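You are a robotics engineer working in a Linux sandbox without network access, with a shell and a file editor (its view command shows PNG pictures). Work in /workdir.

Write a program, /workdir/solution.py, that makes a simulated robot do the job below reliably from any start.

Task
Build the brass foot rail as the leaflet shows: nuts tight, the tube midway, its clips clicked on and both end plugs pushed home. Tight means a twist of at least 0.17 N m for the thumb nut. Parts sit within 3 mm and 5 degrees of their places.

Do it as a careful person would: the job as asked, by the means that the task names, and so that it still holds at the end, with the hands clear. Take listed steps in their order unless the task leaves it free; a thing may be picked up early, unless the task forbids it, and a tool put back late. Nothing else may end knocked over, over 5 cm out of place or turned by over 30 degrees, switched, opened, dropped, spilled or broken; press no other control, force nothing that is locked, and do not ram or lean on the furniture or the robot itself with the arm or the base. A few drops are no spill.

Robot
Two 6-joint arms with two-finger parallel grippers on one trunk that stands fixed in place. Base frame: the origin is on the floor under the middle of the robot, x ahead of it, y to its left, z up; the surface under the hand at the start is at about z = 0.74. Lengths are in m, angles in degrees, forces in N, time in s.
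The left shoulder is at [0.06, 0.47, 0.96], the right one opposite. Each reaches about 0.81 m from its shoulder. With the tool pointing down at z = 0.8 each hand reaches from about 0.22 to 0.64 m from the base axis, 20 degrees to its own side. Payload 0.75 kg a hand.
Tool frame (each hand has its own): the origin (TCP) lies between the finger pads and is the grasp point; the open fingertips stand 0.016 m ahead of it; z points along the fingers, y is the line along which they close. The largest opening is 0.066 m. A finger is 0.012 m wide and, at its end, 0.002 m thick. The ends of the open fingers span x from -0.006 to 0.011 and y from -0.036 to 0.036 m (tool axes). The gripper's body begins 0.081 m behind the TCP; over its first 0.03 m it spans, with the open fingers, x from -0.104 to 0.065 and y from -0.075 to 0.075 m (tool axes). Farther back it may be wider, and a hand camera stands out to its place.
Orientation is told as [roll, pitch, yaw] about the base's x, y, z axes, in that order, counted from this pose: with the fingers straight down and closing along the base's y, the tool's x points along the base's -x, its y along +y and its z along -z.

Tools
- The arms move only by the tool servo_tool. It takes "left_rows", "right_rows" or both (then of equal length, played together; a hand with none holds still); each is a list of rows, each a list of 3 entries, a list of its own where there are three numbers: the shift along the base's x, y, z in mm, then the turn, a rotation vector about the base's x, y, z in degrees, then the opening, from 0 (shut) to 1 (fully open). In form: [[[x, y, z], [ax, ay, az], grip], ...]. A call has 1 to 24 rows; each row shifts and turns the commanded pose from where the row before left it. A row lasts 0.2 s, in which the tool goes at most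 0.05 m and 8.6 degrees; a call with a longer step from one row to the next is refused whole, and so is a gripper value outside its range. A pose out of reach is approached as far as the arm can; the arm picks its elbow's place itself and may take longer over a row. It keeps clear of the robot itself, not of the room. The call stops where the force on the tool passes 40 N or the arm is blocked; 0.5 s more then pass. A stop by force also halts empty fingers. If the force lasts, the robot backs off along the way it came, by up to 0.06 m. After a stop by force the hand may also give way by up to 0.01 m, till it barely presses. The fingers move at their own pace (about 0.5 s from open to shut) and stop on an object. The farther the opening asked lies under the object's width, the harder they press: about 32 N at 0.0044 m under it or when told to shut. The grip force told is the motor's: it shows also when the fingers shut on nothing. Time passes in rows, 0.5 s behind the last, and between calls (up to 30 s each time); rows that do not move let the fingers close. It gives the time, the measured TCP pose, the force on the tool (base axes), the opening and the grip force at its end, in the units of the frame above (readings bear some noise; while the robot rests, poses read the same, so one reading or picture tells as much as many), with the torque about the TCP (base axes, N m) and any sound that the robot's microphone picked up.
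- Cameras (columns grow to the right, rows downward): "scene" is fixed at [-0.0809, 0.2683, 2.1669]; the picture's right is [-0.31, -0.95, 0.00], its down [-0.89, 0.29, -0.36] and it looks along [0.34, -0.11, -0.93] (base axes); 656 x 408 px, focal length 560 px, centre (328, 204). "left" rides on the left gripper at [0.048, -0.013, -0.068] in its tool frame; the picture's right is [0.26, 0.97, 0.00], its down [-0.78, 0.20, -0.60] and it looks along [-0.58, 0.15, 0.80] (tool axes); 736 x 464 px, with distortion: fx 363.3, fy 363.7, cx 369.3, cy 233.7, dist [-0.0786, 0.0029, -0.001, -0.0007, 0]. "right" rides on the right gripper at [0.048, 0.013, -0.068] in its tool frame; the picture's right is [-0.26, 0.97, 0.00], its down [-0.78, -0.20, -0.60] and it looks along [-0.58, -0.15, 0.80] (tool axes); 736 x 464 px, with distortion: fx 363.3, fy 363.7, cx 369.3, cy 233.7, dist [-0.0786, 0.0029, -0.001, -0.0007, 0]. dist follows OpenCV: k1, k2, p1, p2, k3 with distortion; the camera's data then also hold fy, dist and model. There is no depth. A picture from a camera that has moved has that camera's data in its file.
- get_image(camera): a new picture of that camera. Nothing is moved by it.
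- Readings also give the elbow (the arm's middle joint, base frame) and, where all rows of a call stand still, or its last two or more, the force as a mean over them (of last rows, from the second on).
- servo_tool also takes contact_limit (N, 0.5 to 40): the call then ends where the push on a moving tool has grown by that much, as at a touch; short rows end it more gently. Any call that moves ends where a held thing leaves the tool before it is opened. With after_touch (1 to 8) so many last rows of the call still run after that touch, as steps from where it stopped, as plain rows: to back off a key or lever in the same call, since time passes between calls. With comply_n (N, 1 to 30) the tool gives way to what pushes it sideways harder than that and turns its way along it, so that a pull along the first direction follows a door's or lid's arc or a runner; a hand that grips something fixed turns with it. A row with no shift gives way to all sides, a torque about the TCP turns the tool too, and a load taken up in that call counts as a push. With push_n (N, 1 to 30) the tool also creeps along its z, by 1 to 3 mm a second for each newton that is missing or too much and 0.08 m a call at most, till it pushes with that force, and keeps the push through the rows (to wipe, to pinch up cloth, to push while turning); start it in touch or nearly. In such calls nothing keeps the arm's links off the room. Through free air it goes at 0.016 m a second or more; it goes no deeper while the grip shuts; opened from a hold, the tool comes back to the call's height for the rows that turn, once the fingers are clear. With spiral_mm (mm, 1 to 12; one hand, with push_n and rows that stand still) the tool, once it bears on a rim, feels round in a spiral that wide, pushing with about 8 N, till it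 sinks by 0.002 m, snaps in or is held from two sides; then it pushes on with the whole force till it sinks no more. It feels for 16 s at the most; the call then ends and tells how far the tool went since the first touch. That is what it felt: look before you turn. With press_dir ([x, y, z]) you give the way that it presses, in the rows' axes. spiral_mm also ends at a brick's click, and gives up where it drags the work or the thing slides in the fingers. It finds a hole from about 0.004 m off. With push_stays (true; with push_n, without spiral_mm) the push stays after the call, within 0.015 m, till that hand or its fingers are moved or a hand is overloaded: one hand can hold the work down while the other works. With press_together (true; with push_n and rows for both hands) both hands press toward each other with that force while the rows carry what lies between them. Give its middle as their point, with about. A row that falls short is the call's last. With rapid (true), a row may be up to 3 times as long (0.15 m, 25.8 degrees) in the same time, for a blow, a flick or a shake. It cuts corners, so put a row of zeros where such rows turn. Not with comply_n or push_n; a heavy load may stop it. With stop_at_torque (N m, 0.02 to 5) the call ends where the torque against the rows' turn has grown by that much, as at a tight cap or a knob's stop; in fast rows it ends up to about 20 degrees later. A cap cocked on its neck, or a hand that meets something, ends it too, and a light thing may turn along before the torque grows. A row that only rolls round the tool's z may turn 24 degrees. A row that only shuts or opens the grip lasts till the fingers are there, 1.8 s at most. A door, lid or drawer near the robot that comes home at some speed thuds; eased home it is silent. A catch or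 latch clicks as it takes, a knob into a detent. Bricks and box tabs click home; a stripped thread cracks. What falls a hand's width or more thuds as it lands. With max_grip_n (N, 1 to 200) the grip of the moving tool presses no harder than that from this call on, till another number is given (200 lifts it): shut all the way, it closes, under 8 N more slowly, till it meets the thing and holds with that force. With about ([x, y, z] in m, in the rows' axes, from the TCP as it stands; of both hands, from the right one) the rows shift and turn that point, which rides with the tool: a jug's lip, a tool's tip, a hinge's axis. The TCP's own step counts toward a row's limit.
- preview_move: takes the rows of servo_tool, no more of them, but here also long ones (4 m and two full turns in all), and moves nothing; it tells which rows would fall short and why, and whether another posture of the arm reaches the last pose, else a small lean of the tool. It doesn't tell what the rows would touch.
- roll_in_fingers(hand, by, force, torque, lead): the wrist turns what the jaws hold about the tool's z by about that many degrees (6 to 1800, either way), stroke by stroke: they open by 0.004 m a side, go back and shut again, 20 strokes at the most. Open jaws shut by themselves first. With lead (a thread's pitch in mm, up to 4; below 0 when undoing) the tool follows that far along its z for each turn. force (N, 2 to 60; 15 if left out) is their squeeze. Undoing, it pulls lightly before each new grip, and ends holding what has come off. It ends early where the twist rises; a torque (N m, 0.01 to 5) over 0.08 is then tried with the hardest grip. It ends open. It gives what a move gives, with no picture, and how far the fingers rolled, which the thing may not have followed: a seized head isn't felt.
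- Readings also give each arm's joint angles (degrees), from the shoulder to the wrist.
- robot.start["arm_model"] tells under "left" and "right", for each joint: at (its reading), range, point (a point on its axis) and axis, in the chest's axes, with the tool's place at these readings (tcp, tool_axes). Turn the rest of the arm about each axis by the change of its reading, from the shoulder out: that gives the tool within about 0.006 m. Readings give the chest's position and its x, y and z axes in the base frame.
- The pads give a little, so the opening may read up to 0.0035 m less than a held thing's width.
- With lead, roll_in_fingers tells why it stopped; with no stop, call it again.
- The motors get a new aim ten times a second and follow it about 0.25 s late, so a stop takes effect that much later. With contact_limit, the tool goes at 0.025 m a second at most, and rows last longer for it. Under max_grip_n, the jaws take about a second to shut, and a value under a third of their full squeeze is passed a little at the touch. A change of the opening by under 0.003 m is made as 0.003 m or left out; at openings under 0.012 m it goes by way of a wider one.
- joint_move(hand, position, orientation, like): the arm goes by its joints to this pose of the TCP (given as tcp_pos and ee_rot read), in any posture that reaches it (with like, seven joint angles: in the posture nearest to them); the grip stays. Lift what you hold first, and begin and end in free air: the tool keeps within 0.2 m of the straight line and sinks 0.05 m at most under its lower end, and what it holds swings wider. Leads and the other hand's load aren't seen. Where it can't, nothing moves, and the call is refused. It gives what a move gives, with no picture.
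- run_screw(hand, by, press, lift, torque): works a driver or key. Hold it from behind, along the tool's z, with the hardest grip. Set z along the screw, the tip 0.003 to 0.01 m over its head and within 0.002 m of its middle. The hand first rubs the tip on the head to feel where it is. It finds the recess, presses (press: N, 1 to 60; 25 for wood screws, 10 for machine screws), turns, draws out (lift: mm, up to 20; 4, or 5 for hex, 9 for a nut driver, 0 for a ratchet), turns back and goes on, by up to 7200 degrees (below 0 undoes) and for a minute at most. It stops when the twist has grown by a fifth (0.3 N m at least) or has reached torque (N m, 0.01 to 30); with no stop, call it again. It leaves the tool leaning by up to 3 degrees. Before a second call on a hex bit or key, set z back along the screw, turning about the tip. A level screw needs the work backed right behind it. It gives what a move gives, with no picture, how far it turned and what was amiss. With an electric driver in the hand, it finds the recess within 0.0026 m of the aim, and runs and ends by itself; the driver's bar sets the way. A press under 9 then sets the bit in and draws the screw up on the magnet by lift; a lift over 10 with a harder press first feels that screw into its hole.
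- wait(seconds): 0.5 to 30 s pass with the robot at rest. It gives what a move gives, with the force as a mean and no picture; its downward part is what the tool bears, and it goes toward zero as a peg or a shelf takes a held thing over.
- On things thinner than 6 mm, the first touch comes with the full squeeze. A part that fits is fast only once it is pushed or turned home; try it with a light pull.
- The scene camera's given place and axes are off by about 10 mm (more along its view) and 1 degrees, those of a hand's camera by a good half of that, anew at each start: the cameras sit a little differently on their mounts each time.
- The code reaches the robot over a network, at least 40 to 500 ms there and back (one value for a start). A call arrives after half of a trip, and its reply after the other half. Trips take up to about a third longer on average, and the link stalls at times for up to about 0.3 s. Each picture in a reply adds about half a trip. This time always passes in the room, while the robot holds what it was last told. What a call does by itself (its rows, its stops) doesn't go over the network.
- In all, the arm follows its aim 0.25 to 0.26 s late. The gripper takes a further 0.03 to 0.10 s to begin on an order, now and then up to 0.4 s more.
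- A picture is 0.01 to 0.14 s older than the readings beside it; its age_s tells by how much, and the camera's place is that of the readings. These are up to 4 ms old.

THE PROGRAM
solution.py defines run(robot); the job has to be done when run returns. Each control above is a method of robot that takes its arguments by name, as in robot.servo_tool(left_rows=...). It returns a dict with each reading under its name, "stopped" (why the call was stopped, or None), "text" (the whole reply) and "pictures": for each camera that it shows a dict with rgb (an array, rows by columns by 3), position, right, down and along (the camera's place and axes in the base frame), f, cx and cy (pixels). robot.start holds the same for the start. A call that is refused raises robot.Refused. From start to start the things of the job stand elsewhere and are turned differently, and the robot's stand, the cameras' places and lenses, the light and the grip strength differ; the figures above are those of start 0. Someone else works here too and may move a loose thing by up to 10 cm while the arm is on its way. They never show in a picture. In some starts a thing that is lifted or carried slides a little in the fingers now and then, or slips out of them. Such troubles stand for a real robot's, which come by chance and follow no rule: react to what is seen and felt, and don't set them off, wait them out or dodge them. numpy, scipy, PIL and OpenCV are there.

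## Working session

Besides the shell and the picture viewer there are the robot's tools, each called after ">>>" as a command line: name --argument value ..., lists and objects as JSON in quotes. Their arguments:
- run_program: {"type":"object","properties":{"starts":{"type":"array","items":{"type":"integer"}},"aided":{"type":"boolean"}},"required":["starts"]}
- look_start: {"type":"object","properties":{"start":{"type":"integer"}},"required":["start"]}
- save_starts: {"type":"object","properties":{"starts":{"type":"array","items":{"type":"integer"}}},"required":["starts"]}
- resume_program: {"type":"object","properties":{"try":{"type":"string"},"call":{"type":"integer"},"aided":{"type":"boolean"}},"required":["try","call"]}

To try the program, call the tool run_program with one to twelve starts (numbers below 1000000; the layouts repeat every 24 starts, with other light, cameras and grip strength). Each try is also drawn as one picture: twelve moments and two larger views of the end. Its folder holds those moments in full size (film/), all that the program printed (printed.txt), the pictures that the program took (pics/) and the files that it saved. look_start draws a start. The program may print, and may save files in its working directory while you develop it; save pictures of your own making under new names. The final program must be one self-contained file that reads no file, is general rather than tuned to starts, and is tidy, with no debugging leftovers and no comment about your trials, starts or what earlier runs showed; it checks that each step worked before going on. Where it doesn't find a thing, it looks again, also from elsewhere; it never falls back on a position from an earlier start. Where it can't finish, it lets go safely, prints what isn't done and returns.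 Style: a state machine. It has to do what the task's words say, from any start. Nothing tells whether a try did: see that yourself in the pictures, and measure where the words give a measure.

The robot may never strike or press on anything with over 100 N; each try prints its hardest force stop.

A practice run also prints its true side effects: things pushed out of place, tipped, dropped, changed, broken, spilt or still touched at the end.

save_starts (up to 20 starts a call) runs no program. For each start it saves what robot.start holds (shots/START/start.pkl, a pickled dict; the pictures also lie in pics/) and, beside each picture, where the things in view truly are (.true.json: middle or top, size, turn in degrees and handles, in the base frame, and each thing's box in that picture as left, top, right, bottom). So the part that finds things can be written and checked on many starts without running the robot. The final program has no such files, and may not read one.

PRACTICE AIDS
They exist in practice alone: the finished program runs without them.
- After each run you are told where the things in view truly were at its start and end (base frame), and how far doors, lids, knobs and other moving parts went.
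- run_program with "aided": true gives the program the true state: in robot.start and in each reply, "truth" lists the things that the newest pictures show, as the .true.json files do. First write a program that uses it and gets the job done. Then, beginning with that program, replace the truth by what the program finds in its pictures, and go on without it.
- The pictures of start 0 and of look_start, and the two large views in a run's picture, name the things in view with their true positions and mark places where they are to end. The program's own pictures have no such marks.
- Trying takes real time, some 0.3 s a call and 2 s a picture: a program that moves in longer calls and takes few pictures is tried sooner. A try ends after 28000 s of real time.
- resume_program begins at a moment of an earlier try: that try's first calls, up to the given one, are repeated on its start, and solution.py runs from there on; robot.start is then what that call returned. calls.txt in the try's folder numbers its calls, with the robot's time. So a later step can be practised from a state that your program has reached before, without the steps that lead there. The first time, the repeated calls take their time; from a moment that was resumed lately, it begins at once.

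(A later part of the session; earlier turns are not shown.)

```bash
cd /workdir && cat src/40_kin.py src/45_arm.py src/47_room.py src/50_rig.py
```

```text
# ---------------------------------------------------------------- the arms' geometry

class Linkage:
    """Waist, shoulder, elbow, forearm roll, wrist pitch, tool roll; all zero points the arm up."""

    LOW = np.array([-170, -85, 20, -150, -100, -168]) * DEG
    HIGH = np.array([170, 79.5, 155, 150, 123, 168]) * DEG
    LEEWAY = np.array([3, 1, 6, 10, 1, 5]) * DEG

    def __init__(self, description, chest):
        points = np.array(description["point"]) + chest
        self.shoulder = points[1]
        self.upper, self.fore = norm(points[3] - points[1]), norm(points[5] - points[3])
        self.hand = norm(np.array(description["tcp"]) + chest - points[5])

    def chain(self, q):
        """The tool's pose, and each joint's axis and a point on it."""
        R, p, axes, points = np.eye(3), self.shoulder, [], []
        for angle, axis, length in zip(q, (EZ, EY, EY, EZ, EY, EZ), (0, self.upper, self.fore, 0, self.hand, 0)):
            axes.append(R @ axis)
            points.append(p)
            R = R @ turn(axis * angle)
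            p = p + R[:, 2] * length
        return pose(p, R), np.array(axes), np.array(points)

    def forward(self, q):
        return self.chain(q)[0]

    def jacobian(self, q):
        T, axes, points = self.chain(q)
        return np.c_[np.cross(axes, T[:3, 3] - points), axes].T

    def stretch(self, T):
        """How far the wrist is from the shoulder."""
        return norm(T[:3, 3] - T[:3, 2] * self.hand - self.shoulder)

    def inverse(self, T):
        wrist = T[:3, 3] - T[:3, 2] * self.hand - self.shoulder
        a, b = self.upper, self.fore
        elbow = np.arccos(np.clip((wrist @ wrist - a * a - b * b) / (2 * a * b), -1, 1))
        shoulder = np.arctan2(np.hypot(*wrist[:2]), wrist[2]) - np.arctan2(b * np.sin(elbow), a + b * np.cos(elbow))
        waist = np.arctan2(wrist[1], wrist[0])
        R = (turn(EZ * waist) @ turn(EY * (shoulder + elbow))).T @ T[:3, :3]
        return np.array([waist, shoulder, elbow, np.arctan2(R[1, 2], R[0, 2]),
                         np.arccos(np.clip(R[2, 2], -1, 1)), np.arctan2(R[2, 1], -R[2, 0])])

    def weight_moments(self, q):
        """For each joint, the lever by which the hand's weight turns it."""
        T, axes, points = self.chain(q)
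        lever = T[:3, 3] - 0.11 * T[:3, 2] - points
        return axes[:, 1] * lever[:, 0] - axes[:, 0] * lever[:, 1]


class Lag:
    """Learns how far each soft joint stays off its command: a drifting offset, the weight's sag, and friction."""

    USUAL = np.array([[0, 1.0, 0.62, 0, 0, 0], [0, 4.0, 0, 7, 7, 0], [0.25, 0.8, 0.48, 0.12, 0.1, 0.35]]).T * DEG
    SPREAD = np.array([[0.03, 0.2, 0.2, 0.1, 0.1, 0.1], [0, 0.7, 0, 2, 2, 0], [0.07, 0.2, 0.12, 0.05, 0.05, 0.1]]).T * DEG
    NOISE = np.array([0.09, 0.11, 0.15, 0.2, 0.2, 0.25]) * DEG
    DRIFT = np.array([0.03, 0.15, 0.15, 0.1, 0.12, 0.05]) * DEG

    def __init__(self):
        self.x, self.P = self.USUAL.copy(), np.array([np.diag(spread ** 2) for spread in self.SPREAD])

    @staticmethod
    def features(moments, way):
        return np.c_[np.ones(6), moments - [0, 0.47, 0.28, 0, 0, 0], -way * np.ones(6)]

    def expected(self, moments, way):
        return (self.features(moments, way) * self.x).sum(1)

    def drift(self, share):
        self.P[:, 0, 0] = np.minimum(self.P[:, 0, 0] + share * self.DRIFT ** 2, (2 * self.DRIFT) ** 2)

    def reset_offsets(self):
        self.x[:, 0], self.P[:, 0], self.P[:, :, 0] = self.USUAL[:, 0], 0, 0
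        self.drift(4)

    def learn(self, moments, went, lag):
        """Takes in the lag after a move by which the joints went so far; tells whether it is a likely one."""
        beyond = lag - self.expected(moments, 0)
        way = np.where(np.abs(went) > 0.12 * DEG, np.sign(went), -np.sign(beyond) * (np.abs(beyond) > self.x[:, 2]))
        noise = self.NOISE * (1 + min(norm(went) / 0.3, 1.5))
        misses = lag - self.expected(moments, way)
        for j, (f, miss) in enumerate(zip(self.features(moments, way), misses)):
            total = f @ self.P[j] @ f + noise[j] ** 2
            if way[j] and miss ** 2 < 25 * total:
                gain = self.P[j] @ f / total
                self.x[j] += gain * miss
                self.P[j] -= np.outer(gain, gain) * total
        return np.abs(misses * way).max() < 2.5 * DEG and np.abs(self.x - self.USUAL)[:, 0].max() < 1.4 * DEG


class Arm(Frame):
    """One arm: its readings, its command, and the estimate of where its tool truly is.

    The state holds a small free error of the tool's pose, the six joints' zero errors,
    the shift and lean of the arm's foot, and the flex of shoulder and elbow.
    """

    FREE = np.repeat([0.4 * MM, 0.08 * DEG], 3)
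    SPREAD = np.r_[FREE, np.array([1.2, 0.7, 0.7, 3, 3, 4]) * DEG, np.array([7, 5, 3]) * MM, np.full(4, 0.45 * DEG)]
    STIFFNESS = np.array([80.0, 265, 227, 10.4, 37, 10.4])
    MOUNT_SPREAD = (3.5, 3.5, 3.5, 0.4, 0.4, 0.4)
    OPENING = 0.066

    def __init__(self, model, name, start):
        super().__init__(model, len(self.SPREAD))
        model.P[self.index, self.index] = self.SPREAD ** 2
        self.name, self.side = name, 1 if name == "left" else -1
        self.linkage = Linkage(start["arm_model"][name], np.array([0, 0, start["chest position"][2]]))
        read = self.pose_in(start)
        self.q = self.command = self.linkage.inverse(read)
        self.lag, self.grip, self.adrift = Lag(), self.OPENING, True
        self.held, self.hold, self.weight = None, None, 0.0
        self.mount = inv(read) @ camera_pose(start["pictures"][name])
        self.camera = Frame(model)
        self.camera.put(self.mount, self.MOUNT_SPREAD, self)
        self.fingers = [Frame(model, 0, SHAPES[kind]) for kind in ("finger+", "finger-")]
        self.take(start)

    def pose_in(self, reply):
        R = Rotation.from_euler("xyz", reply[self.name + "_ee_rot"], degrees=True).as_matrix()
        return pose(reply[self.name + "_tcp_pos"], R @ TOOL_DOWN)

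    def take(self, reply):
        self.width = reply[self.name + "_gripper_width"]
        self.force = np.array(reply[self.name + "_wrist_force"])
        self.torque = np.array(reply[self.name + "_wrist_torque"])
        for finger, side in zip(self.fingers, (1, -1)):
            finger.parent, finger.base = self, pose(EY * side * self.width / 2)
        self.stands_at(self.pose_in(reply))

    def stands_at(self, read):
        """Takes a new reading; the farther the arm went, the less its free error is known."""
        q = self.linkage.inverse(read)
        keep = 0.9 * np.exp(-norm((q - self.q) * [1, 1, 1, 1, 1, 0.4]) / 0.5)
        model, i = self.model, self.index[:6]
        model.x[i] *= keep
        model.P[i] *= keep
        model.P[:, i] *= keep
        model.P[i, i] += (1 - keep ** 2) * self.FREE ** 2
        self.lag.drift(min(norm(q - self.q) / 0.4, 1))
        self.q, self.known = q, (None, None)
        J = self.linkage.jacobian(q + model.x[self.index[6:12]])
        lean = [np.r_[np.cross(e, read[:3, 3] - self.linkage.shoulder), e] for e in (EX, EY)]
        self.basis = np.c_[np.eye(6), J, np.eye(6, 3), np.transpose(lean), J[:, 1:3] * self.flex(q)]

    def flex(self, q):
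        return (self.linkage.weight_moments(q)[1:3] - [0.47, 0.28]) / 0.4

    def true_at(self, q):
        x = self.model.x[self.index]
        T = self.linkage.forward(q + x[6:12] + np.r_[0, self.flex(q) * x[17:], 0, 0, 0])
        foot = pose(self.linkage.shoulder + x[12:15], turn(np.r_[x[15:17], 0])) @ pose(-self.linkage.shoulder)
        return moved(foot @ T, x[:6])

    @property
    def local(self):
        state = self.model.x[self.index].tobytes()
        if state != self.known[0]:
            self.known = state, self.true_at(self.q)
        return self.known[1]

    def joints_for(self, T):
        """The joint readings at which the tool truly has pose T."""
        x = self.model.x[self.index]
        foot = pose(self.linkage.shoulder + x[12:15], turn(np.r_[x[15:17], 0])) @ pose(-self.linkage.shoulder)
        q = self.linkage.inverse(inv(foot) @ moved(T, -x[:6]))
        return q - x[6:12] - np.r_[0, self.flex(q) * x[17:], 0, 0, 0]

    def give(self, q, push=None):
        """How far the joints give under the load in the hand and a push."""
        force = EZ * self.weight + (0 if push is None else push)
        return self.linkage.jacobian(q)[:3].T @ force / self.STIFFNESS

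    def command_for(self, q, way=0, push=None):
        """The command that brings the soft joints to q, arriving the given way, and pushes with a force."""
        return q - self.lag.expected(self.linkage.weight_moments(q), way) + self.give(q, push)

    def way_to(self, q, since=None):
        return np.clip((q - (self.q if since is None else since)) / (0.08 * DEG), -1, 1)

    def learn(self, since):
        if not self.lag.learn(self.linkage.weight_moments(self.q), self.q - since, self.q - self.command + self.give(self.q)):
            log('  ADRIFT', self.name, (self.lag.x - self.lag.USUAL)[:, 0] / DEG)
            self.adrift = True


def camera_pose(data):
    return pose(data["position"], Rotation.from_matrix(np.c_[data["right"], data["down"], data["along"]]).as_matrix())


def between(A, B, share):
    return moved(A, gap(A, B) * share)


# ---------------------------------------------------------------- room for the hands

def box_skin(x, y, z, spacing=12):
    grid = np.stack(np.meshgrid(*[np.linspace(a, b, int((b - a) / spacing) + 2) for a, b in (x, y, z)]), -1)
    inner = np.zeros(grid.shape[:3], bool)
    inner[1:-1, 1:-1, 1:-1] = True
    return grid[~inner] * MM


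def finger_skin(side):
    """Points on a finger, as it lies when the hand is shut."""
    z, low, high, inner, outer = np.array([[15.2, -1.5, 9.5, -0.3, 1.5], [-20, -13.5, 17.5, 3.3, 16.3], [-35, -19.5, 22, 4.8, 22.3],
                                           [-50, -25, 28, 6, 25], [-62, -20, 21, 7, 27], [-81, -25, 30, 7, 27]]).T
    points = []
    for level in np.r_[15.2:-45:-3.5, -50:-81:-8]:
        a, b, c, d = (np.interp(-level, -z, edge) for edge in (low, high, inner, outer))
        points += [(x, side * y, level) for x in np.linspace(a, b, 5) for y in (c, d)]
        points += [(x, side * (c + d) / 2, level) for x in (a, b)]
    return np.array(points) * MM


FINGER_SKIN = np.r_[finger_skin(1), finger_skin(-1)]
FINGER_SIDE = np.repeat([EY, -EY], len(FINGER_SKIN) // 2, 0)
BODY_SKIN = np.r_[box_skin((-30, 30), (-73, 73), (-105, -83)), box_skin((-32, 32), (-32, 32), (-225, -105), 20),
                  box_skin((-102, -32), (-25, 25), (-150, -106)), box_skin((30, 62), (-24, 24), (-92, -68))]
BODY_MARGIN = 7 * MM


class Room:
    """The table and the bodies on it, at their present estimates."""

    def __init__(self, bodies):
        self.bodies = [(body.shape, inv(body.T)) for body in bodies]

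    def gap_to(self, points, table=True):
        """The least distance of some points from anything; distances over 3 cm are not told apart."""
        least = min(0.03, points[:, 2].min() - TABLE_Z) if table else 0.03
        middle = points.mean(0)
        size = np.sqrt(((points - middle) ** 2).sum(1).max())
        for shape, back in self.bodies:
            if norm(carry(back, middle) - shape.middle) < size + shape.radius + least:
                local = carry(back, points)
                near = ((local > shape.low - 0.03) & (local < shape.high + 0.03)).all(1)
                if near.any():
                    least = min(least, shape.distance(local[near]).min())
        return least

    def finger_gap(self, T, width, table=True):
        return self.gap_to(carry(T, FINGER_SKIN + FINGER_SIDE * width / 2), table)

    def body_gap(self, T):
        return self.gap_to(carry(T, BODY_SKIN)) - BODY_MARGIN

    def arm_gap(self, arm, q, width, load):
        """The least gap of forearm, hand, fingers (as they are and at a new width) and load at joint readings q."""
        T = arm.true_at(q)
        elbow, wrist = arm.linkage.chain(q)[2][2:4]
        least = min(self.body_gap(T), self.finger_gap(T, width), self.finger_gap(T, arm.width),
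                    self.gap_to(np.linspace(elbow, wrist, 12) - EZ * 0.03) - 0.015)
        return least if load is None else min(least, self.gap_to(carry(T, load)))


def strain(arm, T, planning=True):
    """How awkward a pose is for an arm: about 0 to 3, or infinite if it is out of reach. Plans keep some leeway."""
    linkage = arm.linkage
    if linkage.stretch(T) > 0.615:
        return np.inf
    q = arm.joints_for(T)
    spare = np.minimum(q - linkage.LOW, linkage.HIGH - q) / DEG
    if (spare < (0 if planning else -linkage.LEEWAY / DEG)).any() or q[4] < (12 if planning else 8) * DEG:
        return np.inf
    return float((np.maximum(1 - spare / [20, 10, 25, 25, 12, 25], 0) ** 2).sum()
                 + 2 * max(1 - max(spare[2], 0) / 8, 0) ** 2 + max(1 - (q[4] / DEG - 12) / 20, 0) ** 2 + 0.3 * (q[3] / 2) ** 2 + 0.1 * (q[5] / 2) ** 2)


# ---------------------------------------------------------------- moving and looking

PAD = np.array([3.2, 0, 9]) * MM


class Trouble(Exception):
    """A step did not go as it should."""


class Part(Frame):
    """A thing on the table. Its merit grows and wanes with how well the pictures bear it out."""

    def __init__(self, model, kind):
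        super().__init__(model, 6, SHAPES[kind])
        self.kind, self.merit, self.sure = kind, 0.2, True

    @property
    def stands_on_table(self):
        return self.T[2, 2] > 0.99 and self.p[2] < TABLE_Z + 3 * MM

    @property
    def is_loose(self):
        return self.parent is None and self.kind in KIT

    def lay(self, T, shift, yaw):
        """Takes the part to lie at about this pose; the spreads are in mm and degrees."""
        rise, tilt = (3, 5) if T[2, 2] < 0.9999 else (0.1, 0.05) if T[2, 3] < TABLE_Z + MM else (2, 0.5)
        self.put(T, [0, 0, rise, tilt, tilt, 0])
        self.stir(shift, yaw)

    def stir(self, shift, yaw):
        """Allows for the part's having been pushed over the table."""
        self.loosen([shift, shift, 0, 0, 0, 0 if self.kind in ROUND and self.T[2, 2] > 0.9 else yaw])


class Rig:
    """The robot together with the estimate of its hands and of everything on the table."""

    def __init__(self, robot):
        self.robot, self.model = robot, Model()
        self.arms = [Arm(self.model, name, robot.start) for name in HANDS]
        self.left, self.right = self.arms
        self.scene_camera = Frame(self.model)
        self.scene_camera.put(camera_pose(robot.start["pictures"]["scene"]), [8, 8, 10, 0.7, 0.7, 0.7])
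        self.board, self.parts, self.obstacles = None, [], [Part(self.model, "trunk")]
        self.obstacles[0].put(pose(EZ * robot.start["chest position"][2]), [0] * 6)
        self.reply, self.clicks, self.last_seen = robot.start, 0, None
        self.dropped, self.failed, self.phantoms = set(), [], []

    def other(self, arm):
        return self.right if arm is self.left else self.left

    def loose(self, kind=None):
        return [part for part in self.parts if part.is_loose and kind in (None, part.kind)]

    def ready(self, kind=None):
        return [part for part in self.loose(kind) if part.sure]

    def room(self, *without):
        held = [arm.held for arm in self.arms]
        return Room([b for b in self.parts + self.obstacles if b not in without and b not in held])

    def fitted_near(self, point, distance=0.11):
        return [self.board] + [part for part in self.parts if isinstance(part.parent, Part)
                               and part.shape.distance(carry(inv(part.T), [point]))[0] < distance]

    def forget(self, part):
        self.parts.remove(part)
        self.model.spare.append(part.index)

    def lose(self, part):
        """Takes note that a part has come down somewhere near, perhaps tipped over."""
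        for arm in self.arms:
            if arm.held is part:
                arm.held, arm.weight = None, 0.0
        self.last_seen = part.p
        self.dropped.add(part.kind)
        self.forget(part)

    def take(self, reply):
        for arm in self.arms:
            arm.take(reply)
        self.reply = reply
        heard = str(reply.get("heard"))
        self.clicks = max(self.clicks + heard.count("snap") + heard.count("click") - heard.count("pop"), 0)
        if reply.get("heard"): log('HEARD', reply["heard"])
        return reply

    def check_loads(self):
        for arm in self.arms:
            part = arm.held
            if part is not None and arm.width < arm.hold.width - 0.008:
                arm.held, arm.weight = None, 0.0
                if self.other(arm).held is not part:
                    self.lose(part)
                raise Trouble(f"the {part.kind} slipped out of the fingers")

    def play(self, courses, speed=1.0, may_stop=False, **options):
        """Sends each arm through its (joint command, grip) stations; gives the reason of a stop where one may come."""
        rows = {arm: [] for arm in courses}
        for stations in zip(*courses.values()):
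            goals = dict(zip(courses, stations))
            count = 1
            while True:
                steps = {}
                for arm, (q, _) in goals.items():
                    poses = [arm.linkage.forward(p) for p in np.linspace(arm.command, q, count + 1)]
                    steps[arm] = np.array([gap(a, b) for a, b in zip(poses, poses[1:])])
                all_steps = np.vstack(list(steps.values()))
                excess = max(np.linalg.norm(all_steps[:, :3], axis=1).max() / (0.045 * speed),
                             np.linalg.norm(all_steps[:, 3:], axis=1).max() / (8.4 * DEG * min(2 * speed, 2 if options.get("rapid") else 1)))
                if excess <= 1:
                    break
                count = max(count + 1, int(count * excess))
            for arm, (q, grip) in goals.items():
                rows[arm] += [[(s[:3] / MM).tolist(), (s[3:] / DEG).tolist(), min(float(grip) / arm.OPENING, 1.0)] for s in steps[arm]]
                arm.command, arm.grip = q, grip
        for first in range(0, len(next(iter(rows.values()))), 24):
            part = {arm.name + "_rows": rows[arm][first:first + 24] for arm in rows}
            stopped = self.take(self.robot.servo_tool(**part, **options))["stopped"]
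            if stopped:
                log('  STOP', stopped)
                for arm in courses:
                    arm.command, arm.adrift = arm.command_for(arm.q), True
            self.check_loads()
            if stopped and not may_stop:
                raise Trouble(f"the arm was stopped ({stopped})")
            if stopped:
                return stopped
        return None

    def anchor(self, arm):
        """Sets the arm's command anew, in free air, so that it is known exactly."""
        arm.lag.reset_offsets()
        command = arm.command_for(arm.q)
        T = arm.linkage.forward(command)
        angles = Rotation.from_matrix(T[:3, :3] @ TOOL_DOWN).as_euler("xyz", degrees=True)
        try:
            self.take(self.robot.joint_move(hand=arm.name, position=T[:3, 3].tolist(), orientation=angles.tolist(),
                                            like=self.reply[arm.name + "_joint angles"]))
            arm.command, arm.adrift = command, False
        except self.robot.Refused:
            pass

    def lines(self, ways, grip=None, pushes=None, rest=0, pace=8 * DEG):
        """For each arm, the stations that take up its joints' friction, then lead its tool straight through true poses."""
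        legs = {arm: [(A, gap(A, B)) for A, B in zip([arm.T] + way, way)] for arm, way in ways.items()}
        counts = [1 + int(max(max(norm(step[:3]) / 0.03, norm(step[3:]) / pace) for _, step in together))
                  for together in zip(*legs.values())]
        courses = {}
        for arm in ways:
            push = pushes.get(arm) if pushes else None
            qs = [arm.q] + [arm.joints_for(moved(A, step * (i + 1) / count))
                            for (A, step), count in zip(legs[arm], counts) for i in range(count)]
            commands = [arm.command_for(q, arm.way_to(q, before), push) for before, q in zip(qs, qs[1:])]
            commands.insert(0, arm.command_for(arm.q, arm.way_to(qs[1]), push))
            courses[arm] = [(q, arm.grip if grip is None else grip) for q in commands + commands[-1:] * rest]
        return courses

    def glide_all(self, goals, grip=None, pushes=None, rest=1, speed=0.5, **options):
        """Takes the tools straight to true poses: through free air, or pushing on what they meet."""
        before = {arm: arm.q for arm in goals}
        stopped = self.play(self.lines({arm: [T] for arm, T in goals.items()}, grip, pushes, rest), speed, **options)
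        if rest and not pushes and not stopped:
            for arm in goals:
                arm.learn(before[arm])
        return stopped

    def glide(self, arm, T, grip=None, push=None, rest=1, speed=0.5, **options):
        return self.glide_all({arm: T}, grip, None if push is None else {arm: push}, rest, speed, **options)

    def set_grip(self, width, *arms):
        self.play({arm: [(arm.command, width)] * 2 for arm in arms})

    def settle(self, goals, slack=(0.7, 0.7, 1.5), point=PAD, tries=6, most=7 * MM):
        """Corrects the commands till a point on each tool is truly where its goal pose puts it; gives what is left."""
        def miss(arm):
            return np.abs(carry(goals[arm], point) - carry(arm.T, point))

        for attempt in range(tries + 4):
            courses, before = {}, {arm: arm.q for arm in goals}
            for arm, T in goals.items():
                there = (miss(arm) < np.array(slack) * MM).all() and norm(gap(arm.T, T)[3:]) < 0.7 * DEG
                if there or attempt >= tries and norm(miss(arm)) < 3.5 * MM:
                    continue
                q = arm.joints_for(T)
                needed = np.abs(q - arm.q) > np.array([0.04, 0.08, 0.07, 0.12, 0.12, 0.2]) * DEG
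                command = np.where(needed, arm.command_for(q, np.sign(q - arm.q)), arm.command)
                detour = command - np.eye(6)[1] * np.sign(command[1] - arm.command_for(q)[1]) * 0.6 * DEG
                courses[arm] = [(detour, arm.grip), (command, arm.grip), (command, arm.grip)]
            if not courses:
                break
            self.play(courses)
            for arm in courses:
                if norm(miss(arm)) < 8 * MM:
                    arm.learn(before[arm])
        left = max(norm(miss(arm)) for arm in goals)
        if left > most:
            raise Trouble("the hand does not get to where it is sent")
        return left

    def raised(self, arm, q, rise, stretch=0.585):
        """Joints of a pose that much higher, drawn in toward the shoulder where the reach needs it."""
        T = shifted(arm.true_at(q), EZ * rise)
        inward = unit((arm.linkage.shoulder - T[:3, 3]) * [1, 1, 0])
        while rise and arm.linkage.stretch(T) > stretch:
            T = shifted(T, inward * 0.002)
        return arm.joints_for(T)

    def route(self, arm, goal, width, margin=0.012):
        """Joint waypoints that keep hand and load clear of everything on the way to a goal."""
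        room = self.room()
        load = None if arm.held is None else carry(inv(arm.T) @ arm.held.T, arm.held.shape.hull)
        ends = [room.arm_gap(arm, q, width, load) for q in (arm.q, goal)]
        options = []
        for rise, stretch in [(rise, 0.585) for rise in (0, 0.03, 0.06, 0.1, 0.14, 0.19)] + [(0.08, 0.5), (0.14, 0.45), (0.2, 0.42)]:
            way = [arm.q, self.raised(arm, arm.q, rise, stretch), self.raised(arm, goal, rise, stretch), goal]
            limits = [min(margin, ends[0] - MM), margin, min(margin, ends[1] - MM)]
            if rise == 0:
                limits[1] = max(min(limits), 0)
            spare = min(room.arm_gap(arm, q, width, load) - limit for a, b, limit in zip(way, way[1:], limits)
                        for q in np.linspace(a, b, 2 + int(np.abs(b - a) @ [30, 30, 20, 12, 12, 6])))
            if spare >= 0:
                return way[1:]
            options.append((spare, rise, way[1:]))
        log('  NO ROUTE', np.array(ends) * 1e3, np.array([o[0] for o in options]) * 1e3)
        return max(options, key=lambda option: option[:2])[2]

    def travel(self, goals, grip=None, rest=2):
        """Takes the arms through free air to true poses."""
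        courses, since = {}, {}
        for arm, T in goals.items():
            if arm.adrift:
                self.anchor(arm)
            way = self.route(arm, arm.joints_for(T), arm.width if grip is None else grip)
            before = [q for q in [arm.q] + way if norm(q - way[-1]) > 1e-3] or way
            since[arm] = before[-1]
            commands = [arm.command_for(q) for q in way[:2] if norm(q - way[-1]) > 1e-3 and norm(q - arm.q) > 1e-3]
            last = arm.command_for(way[-1], 0.8 * arm.way_to(way[-1], before[-1]))
            courses[arm] = [(q, arm.grip if grip is None else grip) for q in commands + [last] * (1 + rest)]
        longest = max(map(len, courses.values()))
        courses = {arm: course + course[-1:] * (longest - len(course)) for arm, course in courses.items()}
        self.play(courses, 0.7 if any(arm.held for arm in goals) else 1.0)
        for arm in goals if rest else ():
            arm.learn(np.where(np.abs(arm.q - since[arm]) > 2 * DEG, since[arm], arm.q))

    def picture(self, arm=None):
        """A new picture of a hand's camera, or of the scene camera."""
        name = "scene" if arm is None else arm.name
        data = self.robot.get_image(camera=name)["pictures"][name]
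        if arm is not None:
            arm.stands_at(between(arm.linkage.forward(arm.q), camera_pose(data) @ inv(arm.mount), 0.6))
        picture = Picture(data, self.scene_camera if arm is None else arm.camera)
        grid, T = picture.grid(12), picture.camera.T
        seen = cast(self.in_sight(arm), T[:3, 3], picture.rays(grid) @ T[:3, :3].T)[1]
        picture.sort_colours(grid[seen == TABLE])
        return picture

    def in_sight(self, arm):
        return self.parts + self.obstacles + ([] if arm is None else arm.fingers)

    def measure(self, picture, bodies, least=0.2):
        """Refines the estimate by those bodies of whose edges the picture shows enough; gives the share of each."""
        model, shares = self.model, {}
        x, P = model.x.copy(), model.P.copy()
        while bodies:
            shares.update(zip(bodies, model.fit([(picture, body) for body in bodies], self.in_sight(picture.camera.parent))))
            if not any(0 < shares[body] < least for body in bodies):
                break
            model.x, model.P = x.copy(), P.copy()
            bodies = [body for body in bodies if shares[body] >= least]
        return shares
```

```bash
cd /workdir && cat src/55_plan.py
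```

```text
# ---------------------------------------------------------------- choosing grasps

class Hold:
    """A way to hold a part: the pads' place on it, the line of closing, and the tool's lean about that line."""

    def __init__(self, point, closing, width, lean, cost=0.0, beyond=0.0):
        ahead = -EY if closing[2] else -EZ
        R = np.c_[np.cross(closing, ahead), closing, ahead] @ turn(EY * lean * DEG)
        self.tool = pose(np.array(point) * MM - R @ (PAD + EZ * beyond * MM), R)
        self.lean, self.width = lean, width * MM
        self.opening = min(self.width + 0.016, Arm.OPENING)
        self.cost, self.rough = cost + min((lean / 45) ** 2, 2), False


def holds_for(kind, upright=True):
    leans = [0] + [s * a for a in (12, 24, 33, 40, 46, 51, *(() if upright else range(60, 181, 15))) for s in BOTH]
    spots = {"block": [((x, 0, 10), EY, 50, abs(x) / 40, 0) for x in (0, 20, -20, 40, -40)],
             "bracket": [((0, 0, 30.5), EX, 23.6, 0, 0)],
             "clip": [((0, 0, 14), EY, 56, 0, 0), ((0, 0, 9.7), EX, 23.6, 0.5, 23.7)],
             "plug": [((0, 0, 31), EY, 38, 0, 0)],
             "nut": [((0, 0, 8.5), EY, 21.6, 0, 0)]}[kind]
    if not upright:
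        spots += {"block": [((x, 0, 9), EZ, 18, 2 + abs(x) / 40, 12) for x in (0, 30, -30)],
                  "bracket": [((x, 0, 2.4), EY, 40, 3, 0) for x in (35, -35)],
                  "clip": [((0, 0, 31.8), EZ, 4.9, 3, 4)],
                  "nut": [((0, 0, 2.8), EY, 21.6, 0.3, 0), ((0, 0, 6), EZ, 12, 3, 2)]}.get(kind, [])
    return [Hold(point, closing, width, lean, cost, beyond) for point, closing, width, cost, beyond in spots for lean in leans]


def backed(T, distance):
    return shifted(T, -T[:3, 2] * distance)


def crowding(room, poses, width, least=2 * MM, least_body=0.0):
    """A cost for the hand's nearness to things at these poses; infinite if it would touch."""
    fingers = min(room.finger_gap(T, width, table=False) for T in poses)
    body = min(room.body_gap(T) for T in poses)
    if fingers < least or body < least_body:
        return np.inf
    return 2 * max(1 - fingers / 0.008, 0) + max(1 - body / 0.012, 0)


def best_reach(arm, room, kind, T_part, hold, out=EZ * 0.04, opening=None, planning=True):
    """The cheapest tool pose, and its cost, by which an arm holds a part at this pose and draws it out."""
    options, opening = [], opening or hold.opening
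    margins = (2 * MM, 0.0) if planning else (0.0, -3 * MM)
    for like in likenesses(kind):
        T = T_part @ like @ hold.tool
        cost = strain(arm, T, planning) if T[2, 2] < 0.5 else np.inf
        if cost < np.inf and carry(T, FINGER_SKIN + FINGER_SIDE * opening / 2)[:, 2].min() > TABLE_Z - 3 * MM + margins[0]:
            options.append((cost + 0.3 * sum(strain(arm, near, planning) for near in (shifted(T, out), backed(T, 0.055))), T))
    best = np.inf, None
    for cost, T in sorted(options, key=lambda option: option[0]):
        if cost >= best[0]:
            break
        cost += crowding(room, [T], opening, *margins)
        if cost < best[0]:
            cost += crowding(room, [backed(T, 0.012), backed(T, 0.025), backed(T, 0.05), shifted(T, out / 2)], opening, *margins) / 2
            best = min(best, (cost, T), key=lambda option: option[0])
    return best


class Place:
    """Where a part belongs. It goes in against its own z, meets its seat `clear` from home, and is let go `short` of it.

    It counts as in its seat up to `most` from home.
    """

    def __init__(self, rig, kind, home, clear=0.0, short=0.0, most=2.5 * MM, host=None):
        self.rig, self.kind, self.home, self.host = rig, kind, home, host
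        self.clear, self.short, self.most = clear, short, most
        self.part, self.finished, self.tries, self.turns, self.sank = None, False, 0, 0.0, False

    @property
    def base(self):
        """What the part sits on, if that is there; else the board."""
        return self.host.part if self.host and self.host.part else self.rig.board

    def at(self, out=0.0):
        """The part's pose that far from home."""
        base = self.base.T if self.base is self.rig.board else self.base.T @ inv(self.host.home)
        return base @ self.home @ pose(EZ * out)

    @property
    def axis(self):
        return self.at()[:3, 2]

    def reach(self, arm, room, hold, planning=True):
        return best_reach(arm, room, self.kind, self.at(self.short), hold, self.axis * (self.clear - self.short + 0.024),
                          self.opening(hold), planning)

    def opening(self, hold):
        return min(hold.opening, hold.width + (0.007 if self.kind == "nut" else 0.013))

    def fill(self, part):
        self.part, self.tries, self.turns, self.finished = part, 0, 0.0, self.kind in ("block", "bracket")
        part.put(inv(self.base.T) @ self.at(self.short), [0.6, 0.6, 0.6, 0.3, 0.3, 0.3], self.base)

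    def miss(self, part):
        """How far a part is from home, along the place's axes, and by what angle it is off."""
        T = inv(self.at()) @ part.T
        return T[:3, 3], angle_between(T[:3, 2], EZ) if self.kind in ROUND else norm(turn_of(T[:3, :3]))


def lay_out(rig):
    """The places of all parts, in the leaflet's order."""
    blocks = [Place(rig, "block", pose((s * PAIR_X, 0, BLOCK_Z)), STUD_TOP - BLOCK_Z) for s in BOTH]
    brackets = [Place(rig, "bracket", pose((s * PAIR_X, 0, BRACKET_Z)), STUD_TOP - BRACKET_Z) for s in BOTH]
    nuts = [Place(rig, "nut", pose((x, 0, PLATE_Z)), STUD_TOP - PLATE_Z, THREAD_Z - PLATE_Z + MM, 12 * MM) for x in STUD_X]
    tube = Place(rig, "tube", pose((0, 0, AXIS_Z - TUBE_RADIUS)))
    clips = [Place(rig, "clip", pose((s * PAIR_X, 0, AXIS_Z - CLIP_AXIS)), CLIP_AXIS, 4 * MM, 8 * MM, bracket)
             for s, bracket in zip(BOTH, brackets)]
    plugs = [Place(rig, "plug", pose((s * (TUBE_HALF - SPIGOT), 0, AXIS_Z), turn(EY * s * np.pi / 2)),
                   SPIGOT, 7 * MM, 23 * MM, tube) for s in BOTH]
    return blocks + brackets + nuts + [tube] + clips + plugs


class Leg:
    """One carry: the part, the arm, its hold, the tool's pose at the grasp, and where it is put down, if not fitted."""

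    def __init__(self, cost, part, arm, hold, grasp=None, rest=None):
        self.cost, self.part, self.arm, self.hold, self.grasp, self.rest = cost, part, arm, hold, grasp, rest


def hold_cost(rig, arm, hold):
    """A hold grows dearer with each setback that it has met."""
    return hold.cost + 0.7 * rig.failed.count((arm, hold.lean, hold.width))


def cheapest(legs, count=1):
    return sorted((leg for leg in legs if leg.cost < np.inf), key=lambda leg: leg.cost)[:count]


def grasps_of(rig, part, room, T_part=None, arms=None):
    """All ways to pick a part up, the cheapest first."""
    T_part, legs = part.T if T_part is None else T_part, []
    for arm, hold in itertools.product(arms or rig.arms, holds_for(part.kind, T_part[2, 2] > 0.9)):
        cost, T = best_reach(arm, room, part.kind, T_part, hold)
        legs.append(Leg(cost + hold_cost(rig, arm, hold), part, arm, hold, T))
    return cheapest(legs, len(legs))


def plan_leg(rig, place):
    """The next carry that brings some loose part toward a place, or None. One that lies in the place comes first."""
    in_the_way = [part for part in rig.ready(place.kind) if norm(part.p - place.at()[:3, 3]) < 1.5 * part.shape.radius + 0.01
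                  and part.p[2] > TABLE_Z + 0.01]
    parts, room, endings = in_the_way or rig.ready(place.kind), rig.room(*in_the_way), {}
    grasps = [leg for part in parts for leg in grasps_of(rig, part, rig.room(part))]

    def ending(arm, hold):
        key = arm, hold.tool.tobytes()
        if key not in endings:
            endings[key] = place.reach(arm, room, hold)[0] + hold_cost(rig, arm, hold)
        return endings[key]

    legs = cheapest(Leg(leg.cost + ending(leg.arm, leg.hold), leg.part, leg.arm, leg.hold, leg.grasp) for leg in grasps)
    if not legs or legs[0].cost > 6:
        takers = cheapest((Leg(ending(arm, hold), None, arm, hold) for arm in rig.arms for hold in holds_for(place.kind)), 60)
        for part in parts:
            steep = [leg for leg in grasps if leg.part is part and abs(leg.hold.lean) < 55]
            legs += plan_relay(rig, steep, takers, rig.room(part), 0.0115)
    for part in () if cheapest(legs) else parts:
        legs += plan_turning(rig, [leg for leg in grasps if leg.part is part]) or plan_grab(rig, part)
    return (cheapest(legs) or [None])[0]


def plan_relay(rig, grasps, takers, later_room, margin, tip=UPRIGHT):
    """The best carry, if any, that puts a part down, tipped as given, where one of the takers can pick it up."""
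    if not grasps or not takers:
        return []
    part, relays = grasps[0].part, []
    room = rig.room(part)

    def least(legs, room, rest):
        best = np.inf, None
        for leg in legs:
            if leg.cost < best[0]:
                best = min(best, (leg.cost + best_reach(leg.arm, room, part.kind, rest, leg.hold)[0], leg), key=lambda pair: pair[0])
        return best

    for rest in resting_places(rig, part, [room, later_room], margin, grasps[0].arm, takers[0].arm, tip):
        cost, leg = least(grasps, room, rest)
        if leg is not None:
            relays += cheapest([Leg(3 + cost + least(takers, later_room, rest)[0], part, leg.arm, leg.hold, leg.grasp, rest)])
        if len(relays) >= 15:
            break
    return cheapest(relays)


def plan_turning(rig, grasps):
    """A carry, if any, that lets a fallen part drop upright on a free spot, or at least lays it there nearer to upright."""
    if not grasps:
        return []
    part, arm = grasps[0].part, grasps[0].arm
    grasps = [leg for leg in grasps if leg.arm is arm]
    for tip in LEANS[part.kind] + TIPS[part.kind] + [(180, 0, 0)] * (part.kind == "nut"):
        holds = [hold for hold in holds_for(part.kind, False) if 30 < norm(tip) - abs(hold.lean) < 65]
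        takers = grasps if tip in LEANS[part.kind] else cheapest((Leg(hold.cost, None, arm, hold) for hold in holds), 20)
        R = turn(np.array(tip) * DEG)
        level = [leg for leg in grasps if min((R @ like[:3, :3] @ leg.hold.tool[:3, 2])[2] for like in likenesses(part.kind)) < -0.55]
        legs = plan_relay(rig, level, takers, rig.room(part), 0.029, tip)
        if legs:
            return legs
    return []


def plan_grab(rig, part):
    """A carry, if any, that takes a hemmed-in part to a free spot, gripped roughly from whichever side has room."""
    room, grabs = rig.room(part), []
    for yaw, lean, (aside, rise) in itertools.product(range(0, 360, 15), range(-48, 49, 12), ((0, 3), (0, 7), (5, 3), (-5, 3))):
        frame = flat_pose(*carry(part.T, part.shape.middle), yaw * DEG)
        across = carry(inv(frame) @ part.T, part.shape.hull)[:, 1] / MM
        hold = Hold((aside, (across.max() + across.min()) / 2, rise), EY, np.ptp(across), lean, (abs(aside) + rise) / 4)
        hold.tool, hold.opening, hold.rough = inv(part.T) @ frame @ hold.tool, hold.width + 0.008, True
        for arm in rig.arms if hold.opening < Arm.OPENING else ():
            cost, T = best_reach(arm, room, None, part.T, hold)
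            grabs.append(Leg(cost + hold_cost(rig, arm, hold), part, arm, hold, T))
    takers = [Leg(hold.cost, None, arm, hold) for arm in rig.arms for hold in holds_for(part.kind, False)]
    return plan_relay(rig, cheapest(grabs, 12), cheapest(takers, len(takers)), room, 0.029, turn_of(part.T[:3, :3]) / DEG)


def surely_table(rig, point):
    """Whether a point is well within the table top that surrounds the clamped board."""
    return bool((np.abs(point - rig.board.p)[:2] < (0.265, 0.52)).all())


def footprint(part, T):
    """Points under a part at pose T, a little over what it lies on."""
    points = carry(T, part.shape.hull)
    points[:, 2] = points[:, 2].min() + 0.012
    return thin_out(points, 4 * MM)


def resting_places(rig, part, rooms, margin, giver, taker, tip=UPRIGHT):
    """Free poses on the table or the board's middle, those first that both arms reach best."""
    spots = [np.array([x, y, TABLE_Z]) for x in rig.board.p[0] + np.arange(-0.26, 0.1, 0.0125) for y in np.arange(-0.48, 0.49, 0.03)]
    spots = [spot for spot in spots if surely_table(rig, spot)]
    spots += [] if any(tip) else [carry(rig.board.T, (0, y, BOARD_TOP)) for y in (-0.02, 0.02)]

    def awkwardness(spot):
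        far = [norm((spot - arm.linkage.shoulder)[:2]) for arm in (giver, taker)]
        return sum(((d - 0.45) / 0.15) ** 2 for d in far) + 0.2 * norm(spot - part.p)

    stance = lying(part.kind, tip, -TABLE_Z)
    points, count = footprint(part, stance), 0
    for spot in sorted(spots, key=awkwardness):
        for yaw in range(0, 360 if any(tip) else 1 if part.kind in ROUND else 180, 30):
            T = flat_pose(*spot, yaw * DEG)
            if all(room.gap_to(carry(T, points), table=False) > margin for room in rooms):
                count += 1
                yield T @ stance
        if count > 250:
            return


def room_for(rig, places, part):
    """The room as it may be at a part's turn, when the places up to those of its kind are filled."""
    earlier = list(itertools.takewhile(lambda place: place.kind != part.kind, places))
    room = rig.room(part, *[other for place in earlier for other in rig.loose(place.kind)])
    room.bodies += [(SHAPES[place.kind], inv(place.at())) for place in places if place in earlier or place.kind == part.kind]
    return room


# ---------------------------------------------------------------- drawing parts nearer

FINGERTIP = np.array([[-1, 0, 16], [9, 0, 16]]) * MM
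HOLES = {"nut": [(0, 0, 0.012)], "block": [(s * 0.05, 0, 0.0181) for s in BOTH], "bracket": [(s * 0.05, 0, 0.0047) for s in BOTH]}


class Drag:
    """Drawing a part over the table by the shut fingertips' corner, set in one of its holes."""

    def __init__(self, cost, part, arm, hole, poses, end):
        self.cost, self.part, self.arm, self.hole, self.poses, self.end = cost, part, arm, hole, poses, end


def best_hook(arm, room, point, stances, easiest=30):
    """Of some (swing, lean, flip) in degrees, the cheapest to set the fingertips' corner in a hole: cost, pose, stance."""
    bearing, best = np.arctan2(*(point - arm.linkage.shoulder)[1::-1]), (np.inf, None, None)
    for stance in stances:
        swing, lean, flip = np.array(stance) * DEG
        R = turn(EZ * (bearing + swing)) @ turn(-EY * lean) @ turn(EZ * flip) @ TOOL_DOWN
        corners = FINGERTIP @ R.T
        T = pose(point - EZ * 1.5 * MM - corners[corners[:, 2].argmin()], R)
        cost = strain(arm, T) + 0.3 * strain(arm, backed(T, 0.055)) + 0.2 * abs(lean - easiest * DEG) + 0.1 * abs(swing)
        if cost < best[0]:
            best = min(best, (cost + crowding(room, [T], 0, 0.5 * MM), T, stance), key=lambda hook: hook[0])
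    return best


def trailed(T, hole, step):
    """A part's pose after its hole is drawn on by a small step; the rest of it trails behind."""
    point = carry(T, hole)
    swing = np.cross(unit((point - T[:3, 3]) * [1, 1, 0]), step) / 0.08 * (hole[0] != 0)
    return pose(point + step, turn(swing)) @ pose(-point) @ T


def plan_drag(rig, part):
    """The best way to draw an upright part to where it can be picked up, or None."""
    room, points, drags = rig.room(part), footprint(part, np.eye(4)), []
    least_gap = min(room.gap_to(carry(part.T, points), False) - 2 * MM, 4 * MM)
    changes = np.array(list(itertools.product((0, -5, 5), (0, -3, 3), (0,))))
    for arm, hole in itertools.product(rig.arms, HOLES.get(part.kind, ()) if part.stands_on_table else ()):
        first = best_hook(arm, room, carry(part.T, hole), itertools.product(range(-60, 61, 10), range(18, 50, 3), (0, 180)))
        for heading in yaw_of(rig.board.T) + np.arange(0, 360, 15) * DEG if first[0] < np.inf else ():
            T, hooks, step = part.T, [first], turn(EZ * heading) @ EX * 0.01
            for count in range(1, 24):
                T = trailed(T, hole, step)
                if room.gap_to(carry(T, points), False) < least_gap or not surely_table(rig, T[:3, 3]):
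                    break
                hooks.append(best_hook(arm, room, carry(T, hole), hooks[-1][2] + changes))
                cost = max(hook[0] for hook in hooks) + 0.1 * count
                if cost >= min([drag.cost for drag in drags] + [np.inf]):
                    break
                if count % 2 == 0:
                    drags += [Drag(cost + leg.cost, part, arm, hole, [hook[1] for hook in hooks], T)
                              for leg in grasps_of(rig, part, room, T, [arm])[:1]]
    return (cheapest(drags) or [None])[0]


def plan_clearing(rig, places):
    """A carry or a drag that brings a part out of where the rail would stand in the way of picking it up."""
    blocked = []
    for part in rig.ready():
        if part.kind != "tube":
            later = room_for(rig, places, part)
            cost = min([leg.cost for leg in grasps_of(rig, part, later)] + [np.inf])
            if cost > 4:
                grasps = grasps_of(rig, part, rig.room(part))
                blocked.append((grasps[0].cost if grasps else np.inf, cost, part, grasps, later))
    for now, cost, part, grasps, later in sorted(blocked, key=lambda entry: entry[0]):
        drag = plan_drag(rig, part) if now > 5.5 else None
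        if drag is not None and drag.cost < now + 2:
            return drag
        if now < cost - 1:
            takers = [Leg(hold.cost, None, grasps[0].arm, hold) for hold in holds_for(part.kind)]
            for leg in plan_relay(rig, [leg for leg in grasps if abs(leg.hold.lean) < 55], cheapest(takers, 15), later, 0.029):
                return leg
        if cost == np.inf and not part.stands_on_table:
            for leg in plan_turning(rig, grasps) or plan_grab(rig, part):
                return leg
    return None
```

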